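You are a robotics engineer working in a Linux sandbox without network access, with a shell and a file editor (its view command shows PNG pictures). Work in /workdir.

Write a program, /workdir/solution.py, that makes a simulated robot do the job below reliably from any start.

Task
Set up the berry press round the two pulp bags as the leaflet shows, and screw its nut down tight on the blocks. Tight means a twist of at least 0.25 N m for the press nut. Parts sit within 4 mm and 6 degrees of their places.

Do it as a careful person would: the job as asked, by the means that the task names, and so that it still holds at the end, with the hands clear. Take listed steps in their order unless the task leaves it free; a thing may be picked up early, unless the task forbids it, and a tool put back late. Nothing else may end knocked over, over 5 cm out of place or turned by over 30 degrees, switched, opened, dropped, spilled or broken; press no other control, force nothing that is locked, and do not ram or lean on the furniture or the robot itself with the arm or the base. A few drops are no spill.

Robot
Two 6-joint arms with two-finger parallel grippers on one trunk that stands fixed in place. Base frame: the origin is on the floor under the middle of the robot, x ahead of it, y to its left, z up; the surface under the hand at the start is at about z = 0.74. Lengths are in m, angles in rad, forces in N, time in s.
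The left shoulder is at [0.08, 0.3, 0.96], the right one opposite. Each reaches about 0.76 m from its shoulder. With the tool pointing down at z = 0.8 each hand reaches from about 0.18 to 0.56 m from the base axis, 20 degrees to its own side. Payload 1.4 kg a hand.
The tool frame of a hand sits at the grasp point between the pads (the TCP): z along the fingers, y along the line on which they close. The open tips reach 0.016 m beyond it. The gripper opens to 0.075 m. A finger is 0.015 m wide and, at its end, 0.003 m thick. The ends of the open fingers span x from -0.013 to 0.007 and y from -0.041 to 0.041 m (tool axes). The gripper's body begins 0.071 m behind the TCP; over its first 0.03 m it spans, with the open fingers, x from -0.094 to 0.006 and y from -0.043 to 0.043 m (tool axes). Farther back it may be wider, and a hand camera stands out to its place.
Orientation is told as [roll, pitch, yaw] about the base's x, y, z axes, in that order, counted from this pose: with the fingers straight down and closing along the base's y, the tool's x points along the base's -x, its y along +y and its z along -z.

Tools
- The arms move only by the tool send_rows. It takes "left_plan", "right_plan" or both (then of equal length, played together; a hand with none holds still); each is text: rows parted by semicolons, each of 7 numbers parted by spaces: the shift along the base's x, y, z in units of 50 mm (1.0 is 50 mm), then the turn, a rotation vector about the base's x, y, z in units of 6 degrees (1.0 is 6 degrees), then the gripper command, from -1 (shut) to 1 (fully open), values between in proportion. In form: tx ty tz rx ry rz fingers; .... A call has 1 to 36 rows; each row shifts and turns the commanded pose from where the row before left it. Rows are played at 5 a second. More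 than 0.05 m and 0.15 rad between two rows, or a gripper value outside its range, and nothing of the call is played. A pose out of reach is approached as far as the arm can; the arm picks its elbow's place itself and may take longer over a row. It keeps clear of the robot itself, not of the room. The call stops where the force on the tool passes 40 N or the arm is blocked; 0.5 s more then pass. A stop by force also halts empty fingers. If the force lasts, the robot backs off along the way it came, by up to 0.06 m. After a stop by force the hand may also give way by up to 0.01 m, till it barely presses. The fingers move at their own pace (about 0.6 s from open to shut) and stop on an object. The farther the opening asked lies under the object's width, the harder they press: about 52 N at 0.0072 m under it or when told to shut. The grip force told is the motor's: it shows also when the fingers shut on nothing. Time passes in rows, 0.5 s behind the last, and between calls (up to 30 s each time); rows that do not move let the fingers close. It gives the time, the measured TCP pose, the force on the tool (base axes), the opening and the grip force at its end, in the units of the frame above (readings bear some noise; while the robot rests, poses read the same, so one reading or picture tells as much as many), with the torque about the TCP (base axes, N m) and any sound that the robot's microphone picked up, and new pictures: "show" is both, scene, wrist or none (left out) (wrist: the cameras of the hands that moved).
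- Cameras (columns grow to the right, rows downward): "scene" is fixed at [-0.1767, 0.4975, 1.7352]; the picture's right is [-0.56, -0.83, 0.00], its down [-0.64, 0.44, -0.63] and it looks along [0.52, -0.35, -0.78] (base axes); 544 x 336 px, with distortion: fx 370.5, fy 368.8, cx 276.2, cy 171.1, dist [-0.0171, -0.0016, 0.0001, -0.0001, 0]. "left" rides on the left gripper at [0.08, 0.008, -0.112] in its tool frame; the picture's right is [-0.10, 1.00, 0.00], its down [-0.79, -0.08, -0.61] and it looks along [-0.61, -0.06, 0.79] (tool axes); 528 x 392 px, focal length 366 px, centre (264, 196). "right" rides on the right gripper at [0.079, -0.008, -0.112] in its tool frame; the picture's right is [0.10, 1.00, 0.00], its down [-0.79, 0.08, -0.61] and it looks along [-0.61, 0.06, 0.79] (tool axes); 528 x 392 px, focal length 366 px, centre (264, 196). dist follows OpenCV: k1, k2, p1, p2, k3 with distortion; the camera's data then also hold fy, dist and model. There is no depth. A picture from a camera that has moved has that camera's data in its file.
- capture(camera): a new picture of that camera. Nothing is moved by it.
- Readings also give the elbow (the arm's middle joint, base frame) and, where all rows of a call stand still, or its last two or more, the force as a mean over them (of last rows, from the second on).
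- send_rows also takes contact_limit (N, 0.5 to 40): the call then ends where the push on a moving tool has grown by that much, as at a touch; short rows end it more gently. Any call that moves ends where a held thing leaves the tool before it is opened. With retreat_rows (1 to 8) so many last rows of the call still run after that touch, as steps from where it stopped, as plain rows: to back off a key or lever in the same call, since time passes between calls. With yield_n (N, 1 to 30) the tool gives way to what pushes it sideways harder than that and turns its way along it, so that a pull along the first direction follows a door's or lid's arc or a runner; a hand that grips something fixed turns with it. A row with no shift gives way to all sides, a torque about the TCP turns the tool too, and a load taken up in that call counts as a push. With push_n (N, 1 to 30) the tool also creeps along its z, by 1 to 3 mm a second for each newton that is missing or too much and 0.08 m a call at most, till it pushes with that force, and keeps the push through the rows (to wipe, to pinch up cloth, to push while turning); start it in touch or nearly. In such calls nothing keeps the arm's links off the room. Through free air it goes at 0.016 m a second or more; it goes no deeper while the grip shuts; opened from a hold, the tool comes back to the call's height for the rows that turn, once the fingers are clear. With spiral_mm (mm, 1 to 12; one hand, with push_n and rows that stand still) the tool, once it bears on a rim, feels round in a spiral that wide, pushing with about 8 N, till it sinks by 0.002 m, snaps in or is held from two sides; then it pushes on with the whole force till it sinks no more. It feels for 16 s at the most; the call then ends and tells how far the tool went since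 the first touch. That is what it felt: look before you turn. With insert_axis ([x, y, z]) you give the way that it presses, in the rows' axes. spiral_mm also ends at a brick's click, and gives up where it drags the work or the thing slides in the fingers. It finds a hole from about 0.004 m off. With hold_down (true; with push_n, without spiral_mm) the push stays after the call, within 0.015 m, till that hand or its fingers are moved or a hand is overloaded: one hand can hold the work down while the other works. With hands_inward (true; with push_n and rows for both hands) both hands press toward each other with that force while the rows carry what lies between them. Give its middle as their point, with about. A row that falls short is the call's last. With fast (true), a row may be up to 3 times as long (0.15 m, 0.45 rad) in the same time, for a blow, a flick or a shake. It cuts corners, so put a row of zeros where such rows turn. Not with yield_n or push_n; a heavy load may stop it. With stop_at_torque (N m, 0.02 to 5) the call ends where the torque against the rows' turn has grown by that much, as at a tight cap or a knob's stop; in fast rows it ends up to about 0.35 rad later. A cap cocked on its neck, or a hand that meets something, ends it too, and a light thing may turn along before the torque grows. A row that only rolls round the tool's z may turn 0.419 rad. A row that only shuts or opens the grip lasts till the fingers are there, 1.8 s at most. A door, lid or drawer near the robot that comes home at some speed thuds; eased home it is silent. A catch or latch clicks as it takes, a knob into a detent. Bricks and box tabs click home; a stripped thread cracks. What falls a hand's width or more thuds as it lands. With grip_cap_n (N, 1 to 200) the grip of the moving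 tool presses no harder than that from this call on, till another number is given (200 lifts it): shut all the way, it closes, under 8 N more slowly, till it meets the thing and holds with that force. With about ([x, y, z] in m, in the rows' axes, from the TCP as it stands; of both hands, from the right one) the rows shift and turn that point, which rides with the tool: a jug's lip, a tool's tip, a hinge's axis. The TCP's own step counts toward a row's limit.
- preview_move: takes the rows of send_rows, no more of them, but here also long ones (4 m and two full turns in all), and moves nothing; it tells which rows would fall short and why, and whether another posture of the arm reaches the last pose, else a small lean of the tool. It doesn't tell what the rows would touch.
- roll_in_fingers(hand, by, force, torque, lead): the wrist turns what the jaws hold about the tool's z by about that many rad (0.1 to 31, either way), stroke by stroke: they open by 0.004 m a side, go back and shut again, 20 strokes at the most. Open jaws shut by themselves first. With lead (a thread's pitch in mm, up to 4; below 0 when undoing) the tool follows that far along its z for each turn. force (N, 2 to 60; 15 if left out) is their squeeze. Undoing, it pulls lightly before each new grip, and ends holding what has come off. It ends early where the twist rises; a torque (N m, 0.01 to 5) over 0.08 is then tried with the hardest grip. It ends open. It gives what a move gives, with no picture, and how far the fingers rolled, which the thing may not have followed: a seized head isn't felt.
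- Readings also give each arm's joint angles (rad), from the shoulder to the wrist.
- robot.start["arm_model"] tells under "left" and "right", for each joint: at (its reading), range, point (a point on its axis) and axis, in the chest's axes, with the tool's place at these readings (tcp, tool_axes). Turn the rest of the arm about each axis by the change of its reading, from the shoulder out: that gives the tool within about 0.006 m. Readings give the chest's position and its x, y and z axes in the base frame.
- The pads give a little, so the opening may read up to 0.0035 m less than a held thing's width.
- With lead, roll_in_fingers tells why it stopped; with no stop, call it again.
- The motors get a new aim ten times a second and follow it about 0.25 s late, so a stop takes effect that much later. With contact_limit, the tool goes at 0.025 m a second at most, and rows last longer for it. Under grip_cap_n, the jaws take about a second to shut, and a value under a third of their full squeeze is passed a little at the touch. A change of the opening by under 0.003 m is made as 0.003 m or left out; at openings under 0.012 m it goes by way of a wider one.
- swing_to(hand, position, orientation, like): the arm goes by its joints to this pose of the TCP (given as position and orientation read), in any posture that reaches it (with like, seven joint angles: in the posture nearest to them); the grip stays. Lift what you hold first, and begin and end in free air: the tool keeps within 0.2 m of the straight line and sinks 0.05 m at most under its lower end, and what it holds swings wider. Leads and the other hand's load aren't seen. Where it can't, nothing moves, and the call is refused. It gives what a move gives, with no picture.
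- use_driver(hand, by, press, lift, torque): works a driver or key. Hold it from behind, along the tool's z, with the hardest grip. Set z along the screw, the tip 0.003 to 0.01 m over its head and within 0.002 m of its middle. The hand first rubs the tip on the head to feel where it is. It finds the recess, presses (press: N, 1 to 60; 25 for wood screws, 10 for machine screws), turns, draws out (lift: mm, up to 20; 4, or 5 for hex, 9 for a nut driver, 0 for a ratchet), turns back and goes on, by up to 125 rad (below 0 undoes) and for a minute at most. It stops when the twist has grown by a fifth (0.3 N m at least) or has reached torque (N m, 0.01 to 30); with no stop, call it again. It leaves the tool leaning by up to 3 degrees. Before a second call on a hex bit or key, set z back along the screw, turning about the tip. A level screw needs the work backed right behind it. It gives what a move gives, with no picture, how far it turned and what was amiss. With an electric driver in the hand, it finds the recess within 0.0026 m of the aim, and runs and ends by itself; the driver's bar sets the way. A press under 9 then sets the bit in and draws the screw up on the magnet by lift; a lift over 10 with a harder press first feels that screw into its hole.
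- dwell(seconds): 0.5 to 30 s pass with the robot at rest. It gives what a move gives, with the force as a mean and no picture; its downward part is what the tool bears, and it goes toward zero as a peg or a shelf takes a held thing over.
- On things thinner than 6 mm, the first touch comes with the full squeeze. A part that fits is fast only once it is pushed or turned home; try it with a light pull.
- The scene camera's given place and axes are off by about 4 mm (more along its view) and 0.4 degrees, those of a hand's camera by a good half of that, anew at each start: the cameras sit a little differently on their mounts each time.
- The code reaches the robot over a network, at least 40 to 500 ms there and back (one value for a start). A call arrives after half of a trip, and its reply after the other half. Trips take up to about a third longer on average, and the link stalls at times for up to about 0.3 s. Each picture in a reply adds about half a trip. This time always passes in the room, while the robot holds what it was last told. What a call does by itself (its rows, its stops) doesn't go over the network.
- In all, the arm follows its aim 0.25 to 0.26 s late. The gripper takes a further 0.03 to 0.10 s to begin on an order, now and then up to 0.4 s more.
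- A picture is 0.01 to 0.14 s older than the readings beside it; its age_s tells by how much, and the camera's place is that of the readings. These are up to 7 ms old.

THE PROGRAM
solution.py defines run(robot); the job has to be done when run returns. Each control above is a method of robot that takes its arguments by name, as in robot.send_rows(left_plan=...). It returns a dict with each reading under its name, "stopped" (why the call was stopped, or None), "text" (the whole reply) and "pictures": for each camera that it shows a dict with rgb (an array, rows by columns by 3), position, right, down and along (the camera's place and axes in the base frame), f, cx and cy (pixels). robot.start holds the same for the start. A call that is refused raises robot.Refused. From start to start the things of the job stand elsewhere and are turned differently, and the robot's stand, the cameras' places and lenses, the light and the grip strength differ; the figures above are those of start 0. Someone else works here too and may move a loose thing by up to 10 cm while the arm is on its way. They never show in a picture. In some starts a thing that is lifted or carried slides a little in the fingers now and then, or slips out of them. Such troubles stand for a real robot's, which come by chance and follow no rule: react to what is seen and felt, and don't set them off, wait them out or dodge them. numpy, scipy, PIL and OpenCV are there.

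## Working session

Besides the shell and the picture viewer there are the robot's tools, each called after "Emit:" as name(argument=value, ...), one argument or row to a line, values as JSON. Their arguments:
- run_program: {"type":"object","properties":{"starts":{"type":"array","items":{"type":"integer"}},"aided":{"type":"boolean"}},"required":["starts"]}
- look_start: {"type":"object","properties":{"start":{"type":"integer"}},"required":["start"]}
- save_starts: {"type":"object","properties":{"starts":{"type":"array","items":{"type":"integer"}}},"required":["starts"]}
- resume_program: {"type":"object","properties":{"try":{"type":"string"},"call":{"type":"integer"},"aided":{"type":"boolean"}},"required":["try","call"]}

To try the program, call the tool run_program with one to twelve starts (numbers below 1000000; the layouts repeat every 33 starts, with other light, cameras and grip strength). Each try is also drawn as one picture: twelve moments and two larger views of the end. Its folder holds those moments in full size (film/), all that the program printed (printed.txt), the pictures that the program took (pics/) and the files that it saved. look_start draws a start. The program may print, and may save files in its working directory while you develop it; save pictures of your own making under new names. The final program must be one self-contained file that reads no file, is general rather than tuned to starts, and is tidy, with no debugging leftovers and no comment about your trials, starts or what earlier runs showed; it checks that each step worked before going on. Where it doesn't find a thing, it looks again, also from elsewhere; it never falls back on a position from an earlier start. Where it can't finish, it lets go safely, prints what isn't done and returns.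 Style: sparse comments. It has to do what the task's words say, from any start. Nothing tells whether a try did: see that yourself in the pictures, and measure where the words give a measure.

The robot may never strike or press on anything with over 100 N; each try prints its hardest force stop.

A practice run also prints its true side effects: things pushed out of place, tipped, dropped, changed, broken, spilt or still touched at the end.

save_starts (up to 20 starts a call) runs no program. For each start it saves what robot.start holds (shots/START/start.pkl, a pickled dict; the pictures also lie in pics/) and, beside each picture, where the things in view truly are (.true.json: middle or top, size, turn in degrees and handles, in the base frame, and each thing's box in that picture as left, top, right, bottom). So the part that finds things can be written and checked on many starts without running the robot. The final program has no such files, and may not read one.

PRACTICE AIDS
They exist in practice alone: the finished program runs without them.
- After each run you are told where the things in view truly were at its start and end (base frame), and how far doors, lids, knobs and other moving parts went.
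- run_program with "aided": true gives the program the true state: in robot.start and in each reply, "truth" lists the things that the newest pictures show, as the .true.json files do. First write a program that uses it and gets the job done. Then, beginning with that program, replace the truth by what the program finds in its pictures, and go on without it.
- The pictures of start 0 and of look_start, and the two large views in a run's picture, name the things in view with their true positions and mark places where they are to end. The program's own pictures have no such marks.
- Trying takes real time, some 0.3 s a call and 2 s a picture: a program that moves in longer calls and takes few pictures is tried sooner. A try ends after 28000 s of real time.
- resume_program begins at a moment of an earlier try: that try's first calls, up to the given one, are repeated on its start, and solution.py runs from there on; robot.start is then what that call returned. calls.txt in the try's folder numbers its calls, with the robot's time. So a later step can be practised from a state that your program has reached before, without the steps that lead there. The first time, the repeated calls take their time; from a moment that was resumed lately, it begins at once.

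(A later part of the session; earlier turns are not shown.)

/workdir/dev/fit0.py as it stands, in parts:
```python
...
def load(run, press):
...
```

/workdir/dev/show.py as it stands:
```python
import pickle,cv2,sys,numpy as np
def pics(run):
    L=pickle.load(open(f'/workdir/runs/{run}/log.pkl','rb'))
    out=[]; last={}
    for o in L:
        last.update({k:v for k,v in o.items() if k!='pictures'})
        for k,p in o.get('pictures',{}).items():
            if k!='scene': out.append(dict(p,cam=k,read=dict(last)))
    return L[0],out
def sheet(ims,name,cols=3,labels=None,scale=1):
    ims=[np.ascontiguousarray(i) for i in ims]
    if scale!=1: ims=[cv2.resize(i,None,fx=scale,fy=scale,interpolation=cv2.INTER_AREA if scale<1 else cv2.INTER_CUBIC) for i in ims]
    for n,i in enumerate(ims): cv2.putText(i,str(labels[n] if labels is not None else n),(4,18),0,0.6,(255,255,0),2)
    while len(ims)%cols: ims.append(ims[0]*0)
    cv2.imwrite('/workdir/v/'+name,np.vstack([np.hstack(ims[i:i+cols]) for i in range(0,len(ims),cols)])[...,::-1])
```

```bash
cd /workdir; cat src/p4_view.py src/p5_arm.py src/p6_drive.py
```

```text
# ---------------------------------------------------------------- pictures

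# material, log(R/G), log(B/G), log brightness against the table, and the three spreads
COLOURS = [
    (BLUE, -0.17, 0.14, -0.1, 0.05, 0.05, 0.5),
    (RED, 0.95, 0.0, -0.5, 0.28, 0.08, 0.6),
    (PURPLE, 0.6, 0.42, -0.6, 0.2, 0.13, 0.6),
    (WOOD, 0.32, -0.4, -0.6, 0.09, 0.12, 0.6),
    (WOOD, 0.16, -0.33, 0.0, 0.06, 0.1, 0.5),
    (BRASS, 0.28, -1.15, -0.3, 0.12, 0.35, 0.6),
    (DARK, -0.02, 0.0, -1.3, 0.07, 0.07, 0.55),
    (WHITE, 0.02, -0.04, 0.2, 0.06, 0.07, 0.4),
]


def tones(rgb):
    c = np.log(rgb.astype(np.float32) + 8)
    return np.dstack([c[..., 0] - c[..., 1], c[..., 2] - c[..., 1], c.mean(2)])


def table_tone(rgb, last=None):
    """The table's colour and brightness; at first it is sought by way of the grey hand at the picture's foot."""
    if last is None:
        grey = np.log(rgb[-45:, 150:-150].mean((0, 1)) + 1)
        last = np.r_[grey[0] - grey[1] - 0.157, grey[2] - grey[1] + 0.151, 4.8]
    t = tones(cv2.resize(rgb, None, fx=0.25, fy=0.25, interpolation=cv2.INTER_AREA)).reshape(-1, 3)
    t = t[(np.abs(t[:, :2] - last[:2]) < 0.09).all(1) & (t[:, 2] > 3.9)]
    return np.r_[np.median(t[:, :2], 0), np.percentile(t[:, 2], 65)] if len(t) > 600 else last


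def camera_pose(picture):
    u, _, vt = np.linalg.svd(np.array([picture[k] for k in ("right", "down", "along")], float).T)
    return pose(u @ vt, picture["position"])


class View:
    def __init__(self, picture, tone):
        self.rgb = picture["rgb"]
        self.size = self.rgb.shape[:2]
        self.f, self.cx, self.cy = picture["f"], picture["cx"], picture["cy"]
        self.smooth = cv2.GaussianBlur(self.rgb.astype(np.float32), (0, 0), 0.7)
        t = tones(self.smooth) - np.float32(tone - (COLOURS[0][1], COLOURS[0][2], 0))
        like = np.zeros(self.size + (8,), np.float32)
        for m, *row in COLOURS:
            mean, spread = np.float32(row[:3]), np.float32(row[3:])
            d = (((t - mean) / spread) ** 2).sum(2)
            like[..., m] += (1 + d / 8) ** -5.5 / spread.prod()
        like[..., UNSEEN] = 0.01
        self.chance = like / like.sum(2, keepdims=True)

    def project(self, P):
        return P[..., :2] / np.maximum(P[..., 2:], 1e-3) * self.f + (self.cx, self.cy)

    def inside(self, pix, margin=0):
        return ((pix >= margin) & (pix < np.array(self.size[::-1]) - 1 - margin)).all(-1)

    def matches(self, pix, edge, reach):
        """For each edge point, the strengths and offsets of the three best picture edges along its normal."""
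        s = np.arange(-reach - 4, reach + 5)
        at = (pix[:, None] + s[:, None] * edge["normal"][:, None]).astype(np.float32)
        sample = lambda img: cv2.remap(img, at, None, cv2.INTER_LINEAR, borderMode=cv2.BORDER_REPLICATE)
        colour = sample(self.smooth)
        slope = norm(colour[:, 2:] - colour[:, :-2])[:, 2:-2]
        level = colour.mean(2)[:, 4:-4]
        chance = np.concatenate([sample(self.chance[..., :4]), sample(self.chance[..., 4:])], 2)
        own = chance[np.arange(len(pix)), :, np.minimum(edge["inner"], UNSEEN)]
        before, after = (own[:, :-8] + own[:, 1:-7] + own[:, 2:-6]) / 3, (own[:, 8:] + own[:, 7:-1] + own[:, 6:-2]) / 3
        a, b, c = slope[:, :-2], slope[:, 1:-1], slope[:, 2:]
        strength = np.clip((b / (level + 25) - 0.03) / 0.15, 0, 1) * ((b >= a) & (b > c))
        alike = (edge["inner"] == edge["outer"]) | (edge["inner"] == STEEL)
        steel = (edge["inner"] == STEEL)[:, None]
        strength *= np.where(alike[:, None], 0.6 * np.where(steel, 0.7, np.minimum(before, after) + 0.15 * before),
                             np.clip(1.3 * (before - after), 0, 1) + 0.15 * before)
        offset = s[4:-4] + np.clip(0.5 * (a - c) / np.minimum(a - 2 * b + c, -1e-3), -0.5, 0.5)
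        strength *= self.inside(at[:, 4:-4], 1)
        best = np.argsort(-strength, 1)[:, :3]
        return np.take_along_axis(strength, best, 1), np.take_along_axis(offset, best, 1)



# ---------------------------------------------------------------- the arms

BASE, OFFSET, GAIN, SAG, TOOL, MOUNT, DRIFT = (slice(i, i + 6) for i in range(0, 42, 6))
CALIBRATION_SPREAD = np.r_[[3 * MM] * 3, [0.008] * 3, [0.012] * 6, [0.008] * 6, [0.02] * 6, [3 * MM] * 3, [0.04] * 3,
                           [2.5 * MM] * 3, [0.005] * 3, 0.001, 0.0015, 0.0015, 0.003, 0.003, 0.003]


class Arm:
    """Kinematics of one arm, as it reads itself and as it truly stands (by the calibration found so far)."""

    def __init__(self, start, side):
        model, joints = start["arm_model"][side], [0, 1, 3, 4, 5, 6]
        self.side, self.sign = side, 1 if side == "left" else -1
        self.limits, self.home = np.array(model["range"])[joints], np.array(model["at"])[joints]
        p, roll = np.array(model["point"])[joints], np.array(model["axis"][6])
        wrist = p[5] + roll * ((p[4] - p[5]) @ roll)
        self.foot = np.r_[p[0, :2], p[1, 2]] + start["chest position"]
        self.lengths = norm(p[1, :2] - p[0, :2]), norm(p[2] - p[1]), norm(p[3] - p[2]), norm(wrist - p[3])
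        self.straight = self.home[2] - math.acos(unit(p[2] - p[1]) @ unit(p[3] - p[2]))
        self.wrist = np.array(model["tool_axes"]) @ (wrist - model["tcp"])
        self.limits[2, 0] = self.straight + 0.2
        self.calibration = np.zeros(42)
        self.update(start)
        self.camera = inv(self.read) @ camera_pose(start["pictures"][side])
        self.command, self.bias, self.asked, self.load = self.q.copy(), np.zeros(6), self.opening, None

    def update(self, reply):
        R = Rotation.from_euler("xyz", reply[self.side + "_orientation"]).as_matrix() @ DOWN
        self.read = pose(R, reply[self.side + "_position"])
        self.q, self.opening = self.inverse(self.read), reply[self.side + "_opening"]

    def forward(self, q):
        """Poses of the upper arm, forearm, wrist and tool."""
        q1, q2, q3, q4, q5, q6 = np.moveaxis(q, -1, 0)
        yaw = turn(UP, q1)
        upper, fore, wrist = (yaw @ turn(Y, a) for a in (q2, q2 + q3 - self.straight, q2 + q3 + q4 - math.pi))
        tool = wrist @ turn(X, math.pi / 2 - q5) @ turn(UP, -q6) @ DOWN
        steps = np.array([yaw[..., 0], upper[..., 2], fore[..., 2], -wrist[..., 2]])
        p = self.foot + np.cumsum((steps.T * self.lengths).T, 0)
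        return np.array([pose(upper, p[0]), pose(fore, p[1]), pose(wrist, p[3]), pose(tool, p[3] - tool @ self.wrist)])

    def inverse(self, T):
        out, upper, fore, drop = self.lengths
        w = apply(T, self.wrist) - self.foot
        q1 = np.arctan2(w[..., 1], w[..., 0])
        M = turn(UP, -q1) @ T[..., :3, :3] @ DOWN
        pitch = np.arctan2(M[..., 0, 2], M[..., 2, 2])
        r, z = norm(w[..., :2]) - out + drop * np.sin(pitch), w[..., 2] + drop * np.cos(pitch)
        bend = np.arccos(np.clip((r * r + z * z - upper ** 2 - fore ** 2) / (2 * upper * fore), -1, 1))
        q2, q3 = np.arctan2(r, z) - np.arctan2(fore * np.sin(bend), upper + fore * np.cos(bend)), bend + self.straight
        return np.stack([q1, q2, q3, pitch + math.pi - q2 - q3, np.arccos(np.clip(-M[..., 1, 2], -1, 1)),
                         -np.arctan2(M[..., 1, 0], M[..., 1, 1])], -1)

    def misreading(self, q, c):
        upper, fore, wrist, tool = self.forward(q)
        weight = apply(tool, np.array([-0.044, 0, -0.08]))
        lever = [np.cross(F[..., :3, k], weight - F[..., :3, 3])[..., 2] for F, k in ((upper, 1), (fore, 1), (wrist, 1), (wrist, 0))]
        lever = np.stack([0 * lever[0]] + lever + [0.1 * tool[..., 2, 1]], -1)
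        return c[..., OFFSET] + c[..., DRIFT] + c[..., GAIN] * (q - self.home) + c[..., SAG] * lever

    def ends(self, c):
        return nudged(pose(p=self.foot), c[..., BASE]) @ pose(p=-self.foot), nudged(pose(), c[..., TOOL])

    def links(self, q, c=None):
        c = self.calibration if c is None else c
        base, tool = self.ends(c)
        links = base @ self.forward(q + self.misreading(q, c))
        links[3] = links[3] @ tool
        return links

    def hand(self, q=None):
        return self.links(self.q if q is None else q)[3]

    def eye(self, q, c=None):
        c = self.calibration if c is None else c
        return self.links(q, c)[3] @ nudged(self.camera, c[..., MOUNT])

    def reach(self, T):
        """The joint readings at which the hand truly has pose T."""
        base, tool = self.ends(self.calibration)
        q = self.inverse(inv(base) @ T @ inv(tool))
        return q - self.misreading(q - self.misreading(q, self.calibration), self.calibration)

    def slack(self, q):
        return np.minimum(q - self.limits[:, 0], self.limits[:, 1] - q).min(-1)

    def bodies(self, q, opening):
        upper, fore, wrist, tool = self.links(q)
        finger = np.multiply.outer(opening / 2, Y)
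        parts = [("finger_a", tool @ pose(p=finger)), ("finger_b", tool @ pose(p=-finger)), ("palm", tool),
                 (self.side + "_camera", tool), ("wrist", wrist), ("link", fore), ("link", upper)]
        return [(SHAPES[name], T) for name, T in parts]


# ---------------------------------------------------------------- moving

WIDEST = 0.075
STICTION = np.array([2, 4.5, 3, 11, 10, 12]) * 1e-3


class Shot:
    """A wrist picture, with how both arms stood when it was taken."""

    def __init__(self, arm, view, arms):
        self.arm, self.view = arm, view
        self.stance = {a: (a.q.copy(), a.opening) for a in arms}
        self.eye = arm.eye(arm.q)


class Driver:
    """Plays joint paths as rows, leading each joint by what its friction takes away."""

    def __init__(self, robot):
        self.robot = robot
        self.arms = [Arm(robot.start, side) for side in SIDES]
        self.tone = {arm: table_tone(robot.start["pictures"][arm.side]["rgb"]) for arm in self.arms}

    def shot(self, arm, picture):
        tone = self.tone[arm]
        self.tone[arm] = tone + (table_tone(picture["rgb"], tone) - tone) * (0.4, 0.4, 1)
        return Shot(arm, View(picture, self.tone[arm]), self.arms)

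    def capture(self, arm):
        return self.shot(arm, self.robot.capture(camera=arm.side)["pictures"][arm.side])

    def paced(self, arm, corners, pace):
        """Joint positions, one a row, from where the arm is through the corners, easing in and out."""
        corners = np.vstack([arm.q, corners])
        fine = np.vstack([np.linspace(a, b, 8, endpoint=False) for a, b in zip(corners, corners[1:])] + [corners[-1]])
        tool = arm.forward(fine)[3]
        step = gap(tool[:-1], tool[1:])
        effort = np.max([norm(step[:, :3]), norm(step[:, 3:]) * 0.28, np.abs(np.diff(fine, axis=0)).max(1) * 0.28], 0)
        along = np.r_[0, np.cumsum(effort + 1e-9)]
        count = math.ceil(along[-1] / pace)
        speed = np.minimum(np.minimum(np.arange(count + 2), np.arange(count + 2)[::-1]) + 1, 3) if count > 2 else np.ones(count)
        at = np.cumsum(speed) / speed.sum() * along[-1]
        return np.array([np.interp(at, along, column) for column in fine.T]).T

    def play(self, paths, hold=2, free=True, look=False, **options):
        """Returns the reply, with "halted" telling whether the paths were cut short, and the pictures as "shots"."""
        length, commands = max(map(len, paths.values())) + hold, {}
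        for arm, path in paths.items():
            before = np.vstack([[arm.q] * 4, path])[:len(path)]
            lead = STICTION * np.tanh((path - before) / (0.55 * STICTION + 0.001))
            command = np.clip(path + lead - arm.bias, arm.limits[:, 0] + 0.005, arm.limits[:, 1] - 0.005)
            commands[arm] = command[np.minimum(np.arange(length), len(path) - 1)]
        reply = self.send(commands, look, **options)
        for arm, path in paths.items():
            if free and not reply["halted"]:
                arm.bias = np.clip(arm.bias + 0.5 * (arm.q - path[-1]), -0.03, 0.03)
        return reply

    def send(self, commands, look=False, **options):
        rows = {}
        for arm, command in commands.items():
            tool = arm.forward(np.vstack([arm.command, command]))[3]
            rows[arm] = gap(tool[:-1], tool[1:])
        split = np.max([np.ceil(np.maximum(norm(r[:, :3]) / 0.049, norm(r[:, 3:]) / 0.148) + 1e-9) for r in rows.values()], 0)
        for arm, r in rows.items():
            r = np.repeat(r / split[:, None], split.astype(int), 0) / np.repeat([0.05, 6 * DEG], 3)
            rows[arm] = [" ".join("%.5f" % v for v in [*row, 2 * arm.asked / WIDEST - 1]) for row in r]
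        for first in range(0, int(split.sum()), 36):
            plans = {arm.side + "_plan": ";".join(r[first:first + 36]) for arm, r in rows.items()}
            show = "wrist" if look and first + 36 >= split.sum() else "none"
            reply = dict(self.robot.send_rows(show=show, **plans, **options))
            reply["halted"] = bool(reply["stopped"]) or "out of reach" in reply["text"]
            if reply["halted"]:
                break
        for arm in self.arms:
            arm.update(reply)
        for arm, command in commands.items():
            arm.command = arm.q - arm.bias if reply["halted"] else command[-1]
        pictures = reply.get("pictures") or {}
        reply["shots"] = [self.shot(arm, pictures[arm.side]) if arm.side in pictures else self.capture(arm)
                          for arm in commands if look]
        return reply

    def jaws(self, arm, opening, rows=2, **options):
        arm.asked = min(opening, WIDEST)
        return self.send({arm: np.array([arm.command] * rows)}, **options)
```

```bash
cd /workdir; cat src/p7_scene.py src/p8_find.py
```

```text
# ---------------------------------------------------------------- keeping track

STANDING = spread((6, 6, 0.3), (0.3, 0.3, 6))
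MODEL_ERROR = dict(bag=spread(0.5, 0.8), leaflet=spread(3, 1), press=spread(0.25, 0.12), half=spread(0.25, 0.2),
                   finger=spread(0.5, 0.4), staple=spread(0.2, 0.6))


class Thing:
    """A thing's pose is in the base frame, or in the tool frame while an arm holds it."""

    def __init__(self, kind, T, slot):
        self.kind, self.shape, self.T, self.slot = kind, SHAPES[kind], T, slot
        self.holder, self.placed, self.goal = None, False, None

    def where(self, q=None):
        return self.holder.hand(q) @ self.T if self.holder else self.T

    def middle(self):
        return apply(self.where(), self.shape.centre)


class Fit:
    """How well a thing's model sits on a picture: edge points tried, share of them matched, share of its own colour."""

    def __init__(self, count=0, edges=0.0, colour=0.0):
        self.count, self.edges, self.colour = count, edges, colour
        self.good = count >= 15 and edges > 0.4 and colour > 0.4
        self.bad = count >= 25 and (edges < 0.25 or colour < 0.25)


class Scene:
    def __init__(self, arms):
        self.arms, self.things = arms, []
        self.slots = {arm: slice(42 * i, 42 * i + 42) for i, arm in enumerate(arms)}
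        self.P = np.diag(np.tile(CALIBRATION_SPREAD, 2) ** 2)
        self.posture = {arm: arm.q for arm in arms}
        self.table = None

    def of(self, kind):
        return [t for t in self.things if t.kind == kind]

    def add(self, kind, T, cov):
        self.things.append(Thing(kind, T, slice(len(self.P), len(self.P) + 6)))
        self.P = block_diag(self.P, cov)
        return self.things[-1]

    def put(self, thing, T, cov, holder=None):
        thing.T, thing.holder = T, holder
        self.P[thing.slot], self.P[:, thing.slot] = 0, 0
        self.loosen(thing, cov)

    def loosen(self, thing, cov):
        self.P[thing.slot, thing.slot] += cov

    def state(self):
        return self.P.copy(), [(t, t.T) for t in self.things], [a.calibration for a in self.arms], dict(self.posture)

    def restore(self, state, step=None):
        P, things, calibrations, posture = state
        step = np.zeros(len(P)) if step is None else step
        self.P, self.things, self.posture = P.copy(), [t for t, _ in things], dict(posture)
        for thing, T in things:
            thing.T = nudged(T, step[thing.slot])
        for arm, c in zip(self.arms, calibrations):
            arm.calibration = c + step[self.slots[arm]]

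    def age(self, shot):
        """The part of an arm's error that no calibration explains fades as the arm moves."""
        for arm, (q, _) in shot.stance.items():
            keep = math.exp(-np.abs(q - self.posture[arm]).max() / 0.5 - 0.01)
            drift = np.arange(len(self.P))[self.slots[arm]][DRIFT]
            self.P[drift] *= keep
            self.P[:, drift] *= keep
            self.P[drift, drift] += (1 - keep ** 2) * CALIBRATION_SPREAD[DRIFT] ** 2
            arm.calibration = np.r_[arm.calibration[:DRIFT.start], keep * arm.calibration[DRIFT]]
            self.posture[arm] = q

    def render(self, shot):
        shot.eye = shot.arm.eye(shot.stance[shot.arm][0])
        bodies = [(t.shape, t.where(shot.stance[t.holder][0] if t.holder else None)) for t in self.things]
        bodies += shot.arm.bodies(*shot.stance[shot.arm])[:3] + [(SHAPES["shelf"], pose())]
        bodies += [body for arm in self.arms if arm is not shot.arm for body in arm.bodies(*shot.stance[arm])]
        return Render(shot.view, shot.eye, bodies)

    def sensitivity(self, arm, q, frame):
        """The pose of an arm's hand or camera, and its twist for each unit of the state."""
        T = frame(np.tile(q, (43, 1)), arm.calibration + np.vstack([np.zeros(42), np.eye(42) * 1e-5]))
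        A = np.zeros((6, len(self.P)))
        A[:, self.slots[arm]] = gap(T[0], T[1:]).T * 1e5
        return T[0], A

    def evidence(self, shot, render, wanted):
        """For each wanted thing and finger in view: its edge points, and how they move with the state."""
        eye, camera = self.sensitivity(shot.arm, shot.stance[shot.arm][0], shot.arm.eye)
        hands = {a: self.sensitivity(a, q, lambda q, c: a.links(q, c)[3]) for a, (q, _) in shot.stance.items()}
        for k, thing in enumerate(self.things + ["finger_a", "finger_b"]):
            edge = render.edges(k) if thing in wanted else None
            if edge is None or len(edge["points"]) < 8:
                continue
            finger, (shape, T) = isinstance(thing, str), render.things[k]
            holder, origin = shot.arm if finger else thing.holder, apply(T, shape.centre)
            M = -carried(origin - eye[:3, 3]) @ camera
            axes = np.eye(6)
            if holder:
                hand, twist = hands[holder]
                M += carried(origin - hand[:3, 3]) @ twist
                axes = block_diag(hand[:3, :3], hand[:3, :3])
            if not finger:
                M[:, thing.slot] += carried(origin - T[:3, 3]) @ axes
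            W = apply(T, edge["points"])
            C, n = apply(inv(eye), W), edge["normal"]
            g = (np.c_[n, -(n * C[:, :2]).sum(1) / C[:, 2]] * shot.view.f / C[:, 2:]) @ eye[:3, :3].T
            depth = np.r_[origin - eye[:3, 3], 0, 0, 0] * 0.004
            error = MODEL_ERROR.get("finger" if finger else thing.kind, spread(0.25, 0.35)) + np.outer(depth, depth)
            yield dict(thing=thing, index=k, edge=edge, pix=shot.view.project(C), M=M, error=error,
                       J=np.c_[g, np.cross(W - origin, g)], blur=np.maximum(0.8, 0.3 * MM * shot.view.f / C[:, 2]))

    def solve(self, items, step, rounds):
        """Annealed least squares on the edge matches. Returns the step from the prior state, and the new covariance."""
        M = np.vstack([item["M"] for item in items])
        C = M @ self.P @ M.T + block_diag(*[item["error"] for item in items])
        prior = -M @ step
        z = np.zeros(len(M))
        for share in np.linspace(0, 1, rounds):
            H, b = [], []
            for item, twist in zip(items, z.reshape(-1, 6)):
                J, (strength, offset) = item["J"], item["matches"]
                width = np.maximum(item["blur"], item["reach"] * 0.55 * 0.22 ** share)
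                w = strength * np.exp(-0.5 * ((offset - (J @ twist)[:, None]) / width[:, None]) ** 2)
                total = w.sum(1)
                item["matched"] = total / (total + 0.15)
                weight = 0.3 * item["matched"] / width ** 2
                H.append(J.T @ (J * weight[:, None]))
                b.append(J.T @ (weight * (w * offset).sum(1) / (total + 1e-9)))
            H = block_diag(*H)
            gain = np.linalg.inv(np.eye(len(M)) + H @ C)
            y = gain @ (np.concatenate(b) - H @ prior)
            z = prior + C @ y
        PM = self.P @ M.T
        P = self.P - PM @ gain @ H @ PM.T
        return PM @ y, (P + P.T) / 2

    def observe(self, shot, wanted=None):
        """Updates the state from one picture. Returns a Fit for each thing."""
        self.age(shot)
        wanted = self.things + ["finger_a", "finger_b"] * (not shot.arm.load) if wanted is None else wanted
        prior, step, reaches, fits = self.state(), np.zeros(len(self.P)), {}, {t: Fit() for t in self.things}
        for _ in range(5):
            render = self.render(shot)
            items = list(self.evidence(shot, render, wanted))
            if not items:
                self.restore(prior)
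                return fits
            for item in items:
                C = item["M"] @ self.P @ item["M"].T + item["error"]
                doubt = math.sqrt(((item["J"] @ C) * item["J"]).sum(1).mean())
                last = reaches.get(item["thing"])
                item["reach"] = reaches[item["thing"]] = int(np.clip(last / 2.2 if last else 2.5 * doubt + 3, 4, 48))
                item["matches"] = shot.view.matches(item["pix"], item["edge"], item["reach"])
            before = step
            step, P = self.solve(items, before, 6)
            if max(item["reach"] for item in items) <= 5:
                break
            self.restore(prior, step)
        owner, stuff = render.thing[render.face], np.minimum(render.stuff[render.face], UNSEEN)
        colour = np.take_along_axis(shot.view.chance, stuff[..., None], 2)[..., 0]
        for item in items:
            own = colour[(owner == item["index"]) & (stuff != UNSEEN)]
            fits[item["thing"]] = Fit(len(item["pix"]), item["matched"].mean(), own.mean() if len(own) else 1.0)
        misfits = [item["thing"] for item in items if item["matched"].mean() < 0.28]
        if misfits:
            self.restore(prior)
            return {**self.observe(shot, [t for t in wanted if t not in misfits]), **{t: fits[t] for t in misfits}}
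        self.restore(prior, step)
        self.P, shot.eye = P, shot.arm.eye(shot.stance[shot.arm][0])
        return fits


# ---------------------------------------------------------------- finding things

class Hull:
    """For each small cell over the table and each material, how well the pictures agree that it is there."""
    STEP = np.array([5, 5, 10]) * MM
    CORNER = np.array([0.14, -0.75, TABLE + 0.002])
    COUNT = (175, 300, 10)

    def __init__(self, scene, shots):
        self.cells = self.CORNER + self.STEP * np.moveaxis(np.indices(self.COUNT), 0, -1)
        cells = self.cells.reshape(self.COUNT[0], -1, 3).astype(np.float32)
        support, allowed = np.zeros(cells.shape[:2] + (8,), np.float32), np.ones(cells.shape[:2] + (8,), np.float32)
        for shot in shots:
            eye, render = shot.eye, scene.render(shot)
            hidden = cv2.dilate((render.thing[render.face] >= len(scene.things)).astype(np.uint8), np.ones((13, 13)))
            at = shot.view.project(apply(inv(eye).astype(np.float32), cells)).astype(np.float32)
            chance = shot.view.chance * (1 - hidden[..., None])
            seen = np.dstack([cv2.remap(cv2.blur(chance[..., k:k + 4], (3, 3)), at, None, cv2.INTER_LINEAR) for k in (0, 4)])
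            support += seen
            others = seen[..., 1:].sum(2, keepdims=True)
            allowed *= 1 - 0.85 * seen[..., :1] - 0.25 * (others - seen)
        self.value = (allowed * np.minimum(support / 1.5, 1)).reshape(self.COUNT + (8,))
        self.blue = support.reshape(self.value.shape)[:, :, 0, BLUE] > 0.8

    def table(self):
        """Lower and upper corner of the table top, as far as it was seen."""
        blue = cv2.morphologyEx(self.blue.astype(np.uint8), cv2.MORPH_OPEN, np.ones((3, 3))) > 0
        xs, ys = self.cells[blue.sum(1) > 25, 0, 0, 0], self.cells[0, blue.sum(0) > 20, 0, 1]
        return np.array([(xs.min(), ys.min()), (xs.max(), ys.max())])

    def index(self, P):
        return np.round((P - self.CORNER) / self.STEP).astype(int)

    def clear(self, shape, T):
        near = norm(self.cells - apply(T, shape.centre)) < shape.radius + 0.01
        near[near] = shape.distance(apply(inv(T), self.cells[near]), 0.02) < 0.012
        self.value[near] *= 0.1

    def candidates(self, kind, rest, area, count, spacing=10):
        """The best poses for a kind of thing that lies on the table as in pose `rest`, with its middle in `area`."""
        shape, rng = SHAPES[kind], np.random.default_rng(0)
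        P, N, stuff = shape.cloud(shape.radius / 14)
        inner, outer = apply(rest, P - 0.002 * N), P + 0.011 * N
        free = shape.distance(outer, 0.02) > 0.008
        outer = apply(rest, outer)
        top = self.STEP[2] * (self.COUNT[2] - 0.6)
        a, b = (rng.permutation(np.flatnonzero(m))[:130] for m in ((inner[:, 2] < top) & (stuff < UNSEEN),
                                                                   free & (outer[:, 2] > -0.002) & (outer[:, 2] < top) & (stuff < UNSEEN)))
        middle = apply(rest, shape.centre) * (1, 1, 0)
        points, stuff = np.vstack([inner[a], outer[b]]) - middle, np.r_[stuff[a], stuff[b]]
        weight = np.r_[np.full(len(a), 1 / len(a)), np.full(len(b), -0.8 / len(b))].astype(np.float32)
        pad = int(shape.radius / self.STEP[0]) + 4
        value = np.pad(self.value, ((pad, pad), (pad, pad), (0, 0), (0, 0)))
        main = np.bincount(stuff).argmax()
        busy = cv2.blur(self.value[..., main].max(2), (pad, pad)) > 0.06
        xy = self.cells[:, :, 0, :2]
        spots = np.argwhere(busy & ((xy > area[0]) & (xy < area[1])).all(-1) & (np.indices(busy.shape).sum(0) % 2 == 0))
        if not len(spots):
            return []
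        yaws, strides = np.arange(0, 360, spacing) * DEG, np.array(value.strides) // 4
        first = (spots + pad) @ strides[:2]
        scores = np.array([value.ravel()[first[:, None] + np.c_[np.round(np.maximum(points @ turn(UP, yaw).T / self.STEP, (-999, -999, 0))),
                                                                stuff].astype(int) @ strides] @ weight for yaw in yaws])
        found, period = [], math.pi if kind in ("block", "nut", "holder", "loaded_holder", "staple") else 2 * math.pi
        while len(found) < count and scores.max() > 0.08:
            i, j = np.unravel_index(scores.argmax(), scores.shape)
            found.append((scores[i, j], flat(*xy[tuple(spots[j])], TABLE, yaws[i]) @ pose(p=-middle) @ rest))
            alike = np.abs((yaws - yaws[i] + period / 2) % period - period / 2) < 16 * DEG
            scores[np.ix_(alike, norm(spots - spots[j]) * self.STEP[0] < 0.3 * shape.radius)] = -1
        return found


def best_shots(shots, shape, T, count):
    """The pictures that show most of a thing."""
    points, shares = apply(T, shape.cloud(shape.radius / 4)[0]), []
    for shot in shots:
        C = apply(inv(shot.eye), points)
        pix = shot.view.project(C)
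        hidden = np.abs(pix[:, 0] - shot.view.cx) < pix[:, 1] - 130
        shares.append((shot.view.inside(pix) & ~hidden & (pix[:, 1] < 335)).mean() * min(1, 0.4 / norm(C).mean()) ** 0.5)
    return [shots[i] for i in np.argsort(shares)[::-1][:count] if shares[i] > 0.1]


def trial(scene, shots, kind, T, cov=STANDING):
    """Fits a thing from a guess, without keeping it. Returns how well it sits in the pictures, and its pose."""
    state, fits = scene.state(), []
    thing = scene.add(kind, T, cov)
    for shot in best_shots(shots, thing.shape, T, 4):
        eye = shot.eye
        fits.append(scene.observe(shot, [thing])[thing])
        shot.eye = eye
        if len(fits) == 2 and not any(fit.good for fit in fits) and any(fit.bad for fit in fits):
            break
    T = thing.T
    scene.restore(state)
    counts = np.array([min(fit.count, 60) for fit in fits])
    return counts @ np.array([fit.edges * min(1, fit.colour / 0.6) for fit in fits]) / (counts.sum() + 8), T


def recalibrate(scene, shots):
    """Works the pictures through from scratch, starting at the present estimate."""
    scene.P = block_diag(np.diag(np.tile(CALIBRATION_SPREAD, 2) ** 2) * 0.3, *[STANDING] * len(scene.things))
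    press = scene.things[0]
    ordered = best_shots(shots, press.shape, press.T, len(shots))
    for shot in ordered + [s for s in shots if s not in ordered]:
        scene.observe(shot)


def find_press(scene, shots):
    hull = Hull(scene, shots)
    found = hull.candidates("press", pose(), [(0.3, -0.4), (0.8, 0.4)], 1, 360)
    if not found:
        return False
    press = scene.add("press", found[0][1], spread((15, 15, 0.2), (0.2, 0.2, 8)))
    for shot in best_shots(shots, press.shape, press.T, len(shots)):
        scene.observe(shot)
    for shot in shots:
        shot.eye = shot.arm.eye(shot.stance[shot.arm][0])
    return True


def find_parts(scene, shots, kinds, hull):
    area = scene.table + [[0.01], [-0.01]]
    for kind in kinds:
        tried = [(*trial(scene, shots, kind, T), s) for s, T in hull.candidates(kind, pose(), area, 4)]
        score, T, _ = max(tried, key=lambda t: t[0], default=(0, None, 0))
        print(kind, [(round(float(t[2]), 2), round(float(t[0]), 2)) for t in tried])
        if score > 0.3:
            scene.add(kind, T, STANDING)
            hull.clear(SHAPES[kind], T)
```

```bash
cd /workdir; cat dev/lib.py; cat dev/t3.py; cat solution.py; ls; ls dev runs
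```

```text
import glob, pickle, json, sys, time
sys.path.insert(0,'/workdir/dev')
for _f in sorted(glob.glob('/workdir/src/p[0-9]*.py')): exec(compile(open(_f).read(),_f,'exec'))
from show import pics, sheet
np.set_printoptions(linewidth=200,precision=3,suppress=True)
def overlay(view, eye, things, scale=2, gamma=0.8, solid=False):
    r = Render(view, eye, things)
    im = cv2.resize((255 * (view.rgb / 255.) ** gamma).astype(np.uint8), None, fx=scale, fy=scale, interpolation=cv2.INTER_CUBIC)
    if solid:
        m=cv2.resize(r.solid[r.face].astype(np.float32),im.shape[1::-1],interpolation=cv2.INTER_NEAREST)
        im[cv2.morphologyEx(m,cv2.MORPH_GRADIENT,np.ones((2,2)))>0]=(255,255,0)
    for k, (s, T) in enumerate(things):
        e = r.edges(k, 4.0)
        if e is None: continue
        for u, v in view.project(apply(inv(eye) @ T, e['points'])):
            cv2.circle(im, (int((u + .5) * scale * 8 - 4), int((v + .5) * scale * 8 - 4)), 7, (0, 255, 0), -1, cv2.LINE_AA, 3)
    return im
KIND={'pulp bag':'bag','basket half':'half','half-round board':'board','press block':'block','press nut':'nut','staple holder':'holder','brass staple':'staple','leaflet':'leaflet'}
class Fake:
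    def __init__(s,start): s.start=start
def replay(run):
    L=pickle.load(open(f'/workdir/runs/{run}/log.pkl','rb')); d=Driver(Fake(L[0])); shots=[]; truth={}
    for o in L:
        for t in o.get('truth',[]): truth[t['name'],tuple(np.round(t['centre'],2))]=t
    sc=Scene(d.arms)
    for o in L[1:]:
        if 'left_position' in o:
            for a in d.arms: a.update(o)
        for a in d.arms:
            if a.side in o.get('pictures',{}): shots.append(d.shot(a,o['pictures'][a.side]))
    return d,sc,shots,[t for t in truth.values() if t['name'] in KIND]
def compare(sc,truth):
    out=[]
    for t in truth:
        k=KIND[t['name']]; c=np.array(t['centre']); S=[x for x in sc.things if x.kind.endswith(k)]
        if not S: out.append(k+' MISSING'); continue
        x=min(S,key=lambda x:norm(x.middle()[:2]-c[:2])); per=360 if k in('bag','half','board','leaflet') else 180
        out.append('%s %s %.1f'%(k,((x.middle()-c)[:2]*1e3).round(1),(yaw_of(x.where())/DEG-t['yaw']+per/2)%per-per/2))
    return ' | '.join(out)
def picture(sc,shot,scale=1):
    r=sc.render(shot); return overlay(shot.view,shot.eye,r.things,scale)
from lib import *
for run in sys.argv[1:]:
    d,sc,shots,truth=replay(run); t=time.time()
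    find_press(sc,shots); print(run,'press',sc.things[0].T[:3,3],yaw_of(sc.things[0].T)/DEG,time.time()-t)
    recalibrate(sc,shots); print('press',sc.things[0].T[:3,3],yaw_of(sc.things[0].T)/DEG,time.time()-t)
    h=Hull(sc,shots); sc.table=h.table(); print(sc.table.ravel(),time.time()-t)
    find_parts(sc,shots,['leaflet','bag','bag','half','half','loaded_holder','board','board','block','block','nut'],h); print(time.time()-t)
    recalibrate(sc,shots); print(time.time()-t)
    print(compare(sc,truth))
sheet([picture(sc,s) for s in shots],'a.png',4,scale=0.9)
import sys
sys.path.insert(0, '/workdir/dev')
exec(open('/workdir/dev/lib.py').read())
SURVEY = np.array([[0.2, -0.08, 1.71, 1.36, 1.75, 0.61], [-0.17, 0.09, 1.49, 1.37, 0.98, 1.44], [-0.14, -0.21, 1.59, 1.32, 1.48, 1.72], [-0.46, 0.39, 0.99, 1.32, 1.54, 1.77], [-0.42, 0.23, 1.27, 1.36, 1.72, 0.57], [-0.47, -0.11, 1.82, 1.31, 1.31, -1.43]])
class Tap:
    def __init__(s, r): s.r = r; s.start = r.start; s.log = []
    def __getattr__(s, k):
        def f(**kw):
            o = getattr(s.r, k)(**kw); s.log.append(o); return o
        return f
def run(robot):
    robot = Tap(robot); d = Driver(robot)
    for a in d.arms: a.asked = 0
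    for q in SURVEY:
        goal = {a: q if a.sign > 0 else q * [-1, 1, 1, 1, -1, -1] + [0, 0, 0, 0, math.pi, 0] for a in d.arms}
        r = d.play({a: d.paced(a, [g], 0.035) for a, g in goal.items()}, hold=3, look=True)
        if r['halted']: print(r['text'])
    print([((a.q - g) * 1000).round() for a, g in goal.items()])
    pickle.dump([robot.start] + robot.log, open('log.pkl', 'wb'))
dev
pics
runs
shots
solution.py
src
start0
v
dev:
__pycache__
ba.pkl
ba.py
ba2.pkl
ba2.py
err.py
err2.py
fit0.py
fr.py
kin.py
lib.py
mot0.py
p1_base.py
p2_mesh.py
p4_view.py
par.py
room.py
show.py
surv.py
t1.py
t2.py
t3.py

runs:
003_start0
004_start0
005_start0
006_start0
007_start4
008_start0
008_start7
009_start0
010_start2
010_start32
011_start11
011_start12
011_start20
011_start26
011_start3
011_start7
```

View /workdir/start0/pics/000_scene.png

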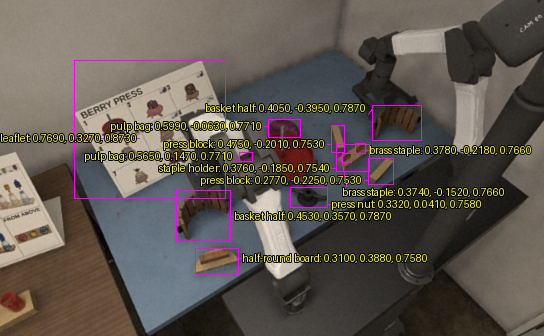

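```bash
cd /workdir; cat dev/show.py; ls runs/011_start26 runs/011_start26/pics | head -40; cat runs/011_start26/printed.txt | head -60; python3 - <<'E'
import pickle
L=pickle.load(open('runs/011_start26/log.pkl','rb'))
print(L[1]['text']); print(L[1].keys())
print(L[0]['arm_model']['left'])
for t in L[0]['truth']: print(t)
E
```

```text
import pickle,cv2,sys,numpy as np
def pics(run):
    L=pickle.load(open(f'/workdir/runs/{run}/log.pkl','rb'))
    out=[]; last={}
    for o in L:
        last.update({k:v for k,v in o.items() if k!='pictures'})
        for k,p in o.get('pictures',{}).items():
            if k!='scene': out.append(dict(p,cam=k,read=dict(last)))
    return L[0],out
def sheet(ims,name,cols=3,labels=None,scale=1):
    ims=[np.ascontiguousarray(i) for i in ims]
    if scale!=1: ims=[cv2.resize(i,None,fx=scale,fy=scale,interpolation=cv2.INTER_AREA if scale<1 else cv2.INTER_CUBIC) for i in ims]
    for n,i in enumerate(ims): cv2.putText(i,str(labels[n] if labels is not None else n),(4,18),0,0.6,(255,255,0),2)
    while len(ims)%cols: ims.append(ims[0]*0)
    cv2.imwrite('/workdir/v/'+name,np.vstack([np.hstack(ims[i:i+cols]) for i in range(0,len(ims),cols)])[...,::-1])
runs/011_start26:
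calls.txt
film
film.png
log.pkl
pics
printed.txt
solution.py

runs/011_start26/pics:
000_left.json
000_left.png
000_right.json
000_right.png
000_scene.json
000_scene.png
001_left.json
001_left.png
001_right.json
001_right.png
002_left.json
002_left.png
002_right.json
002_right.png
004_left.json
004_left.png
004_right.json
004_right.png
005_left.json
005_left.png
005_right.json
005_right.png
007_left.json
007_left.png
007_right.json
007_right.png
008_left.json
008_left.png
008_right.json
008_right.png
[array([-1.,  0., -4., -2.,  0., -2.]), array([-0., -0., -5., -2.,  5.,  4.])]
clock: 2.8
left_position: [0.3015, 0.3445, 1.0232]
left_orientation: [-0.065, -0.223, -0.417]
left_contact_force: [1.6, -0.2, 0.3]
left_mean force: [2.44, -0.08, 1.34]
left_wrist_torque: [0.1, -0.01, 0.03]
left_opening: 0.0
left_grip_force: 42.8
left_joint angles: [-0.202, -0.084, 0.0, 1.716, 1.365, 1.389, -0.614]
left_elbow: [0.058, 0.2999, 1.2231]
right_position: [0.3022, -0.3444, 1.0241]
right_orientation: [0.065, -0.222, 0.416]
right_contact_force: [4.3, 0.5, 1.1]
right_mean force: [3.5, -0.09, 2.13]
right_wrist_torque: [-0.02, -0.03, -0.06]
right_opening: 0.0
right_grip_force: 36.4
right_joint angles: [-0.202, -0.08, 0.0, 1.709, 1.368, 1.391, -0.611]
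right_elbow: [0.059, -0.3, 1.223]
left joints allow a turn about the tool's z of: [1.396, -2.967]
right joints allow a turn about the tool's z of: [2.967, -1.396]
chest position: [-0.0, -0.0001, 0.9601]
chest axes: [[1.0, 0.0, 0.0], [0.0, 1.0, 0.0], [0.0, 0.0, 1.0]]
dict_keys(['stopped', 'text', 'clock', 'left_position', 'left_orientation', 'left_contact_force', 'left_mean force', 'left_wrist_torque', 'left_opening', 'left_grip_force', 'left_joint angles', 'left_elbow', 'right_position', 'right_orientation', 'right_contact_force', 'right_mean force', 'right_wrist_torque', 'right_opening', 'right_grip_force', 'right_joint angles', 'right_elbow', "left joints allow a turn about the tool's z of", "right joints allow a turn about the tool's z of", 'chest position', 'chest axes', 'truth', 'pictures'])
{'at': [0.00192, 0.46967, 0.0, 1.62089, 1.04336, 1.5797, -0.00716], 'range': [[-2.58309, 3.01942], [-1.53589, 2.05949], [0.0, 0.0], [0.03491, 3.05433], [-1.53589, 1.53589], [0.03491, 3.10669], [-2.05949, 2.05949]], 'point': [[0.06, 0.3, -0.0409], [0.08, 0.2999, 0.0], [0.08, 0.2999, 0.0], [0.1995, 0.2997, 0.2354], [0.4419, 0.2993, 0.1658], [0.482, 0.2992, 0.0921], [0.4427, 0.2996, 0.0565]], 'axis': [[0.0, 0.0, -1.0], [0.0019, 1.0, 0.0], [0.0, 0.0, 0.0], [0.0019, 1.0, 0.0], [0.0019, 1.0, 0.0], [1.0, -0.0019, 0.0075], [-0.0076, -0.0089, 0.9999]], 'slides': [False, False, False, False, False, False, False], 'tcp': [0.3997, 0.3012, -0.0748], 'tool_axes': [[-0.9999, 0.0091, -0.0075], [0.009, 0.9999, 0.0089], [0.0076, 0.0089, -0.9999]]}
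{'name': 'pulp bag', 'centre': [0.691, -0.234, 0.771], 'size': [0.052, 0.123, 0.062], 'yaw': -3.0, 'tilt': 0, 'foot_top_z': [0.74, 0.802]}
{'name': 'basket half', 'centre': [0.53, -0.277, 0.787], 'size': [0.072, 0.181, 0.095], 'yaw': -108.0, 'tilt': 0, 'foot_top_z': [0.74, 0.835]}
{'name': 'brass staple', 'centre': [0.387, -0.348, 0.766], 'size': [0.034, 0.01, 0.044], 'yaw': -82.0, 'tilt': 0, 'foot_top_z': [0.744, 0.788]}
{'name': 'half-round board', 'centre': [0.392, 0.11, 0.758], 'size': [0.054, 0.126, 0.036], 'yaw': -103.0, 'tilt': 0, 'foot_top_z': [0.74, 0.776]}
{'name': 'press block', 'centre': [0.641, -0.401, 0.753], 'size': [0.11, 0.026, 0.026], 'yaw': 144.0, 'tilt': 0, 'foot_top_z': [0.74, 0.766]}
{'name': 'pulp bag', 'centre': [0.562, 0.122, 0.771], 'size': [0.052, 0.123, 0.062], 'yaw': 144.0, 'tilt': 0, 'foot_top_z': [0.74, 0.802]}
{'name': 'basket half', 'centre': [0.452, 0.338, 0.787], 'size': [0.072, 0.181, 0.095], 'yaw': -121.0, 'tilt': 0, 'foot_top_z': [0.74, 0.835]}
{'name': 'brass staple', 'centre': [0.377, -0.282, 0.766], 'size': [0.034, 0.01, 0.044], 'yaw': -82.0, 'tilt': 0, 'foot_top_z': [0.744, 0.788]}
{'name': 'half-round board', 'centre': [0.384, 0.211, 0.758], 'size': [0.054, 0.126, 0.036], 'yaw': -84.0, 'tilt': 0, 'foot_top_z': [0.74, 0.776]}
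{'name': 'press block', 'centre': [0.391, -0.155, 0.753], 'size': [0.11, 0.026, 0.026], 'yaw': 176.0, 'tilt': 0, 'foot_top_z': [0.74, 0.766]}
{'name': 'press nut', 'centre': [0.335, -0.036, 0.758], 'size': [0.12, 0.068, 0.036], 'yaw': 72.0, 'tilt': 0, 'foot_top_z': [0.74, 0.776]}
{'name': 'staple holder', 'centre': [0.382, -0.315, 0.754], 'size': [0.112, 0.04, 0.028], 'yaw': -82.0, 'tilt': 0, 'foot_top_z': [0.74, 0.768]}
{'name': 'leaflet', 'centre': [0.785, 0.227, 0.873], 'size': [0.42, 0.193, 0.265], 'yaw': -78.0, 'tilt': 0, 'foot_top_z': [0.74, 1.005]}
```

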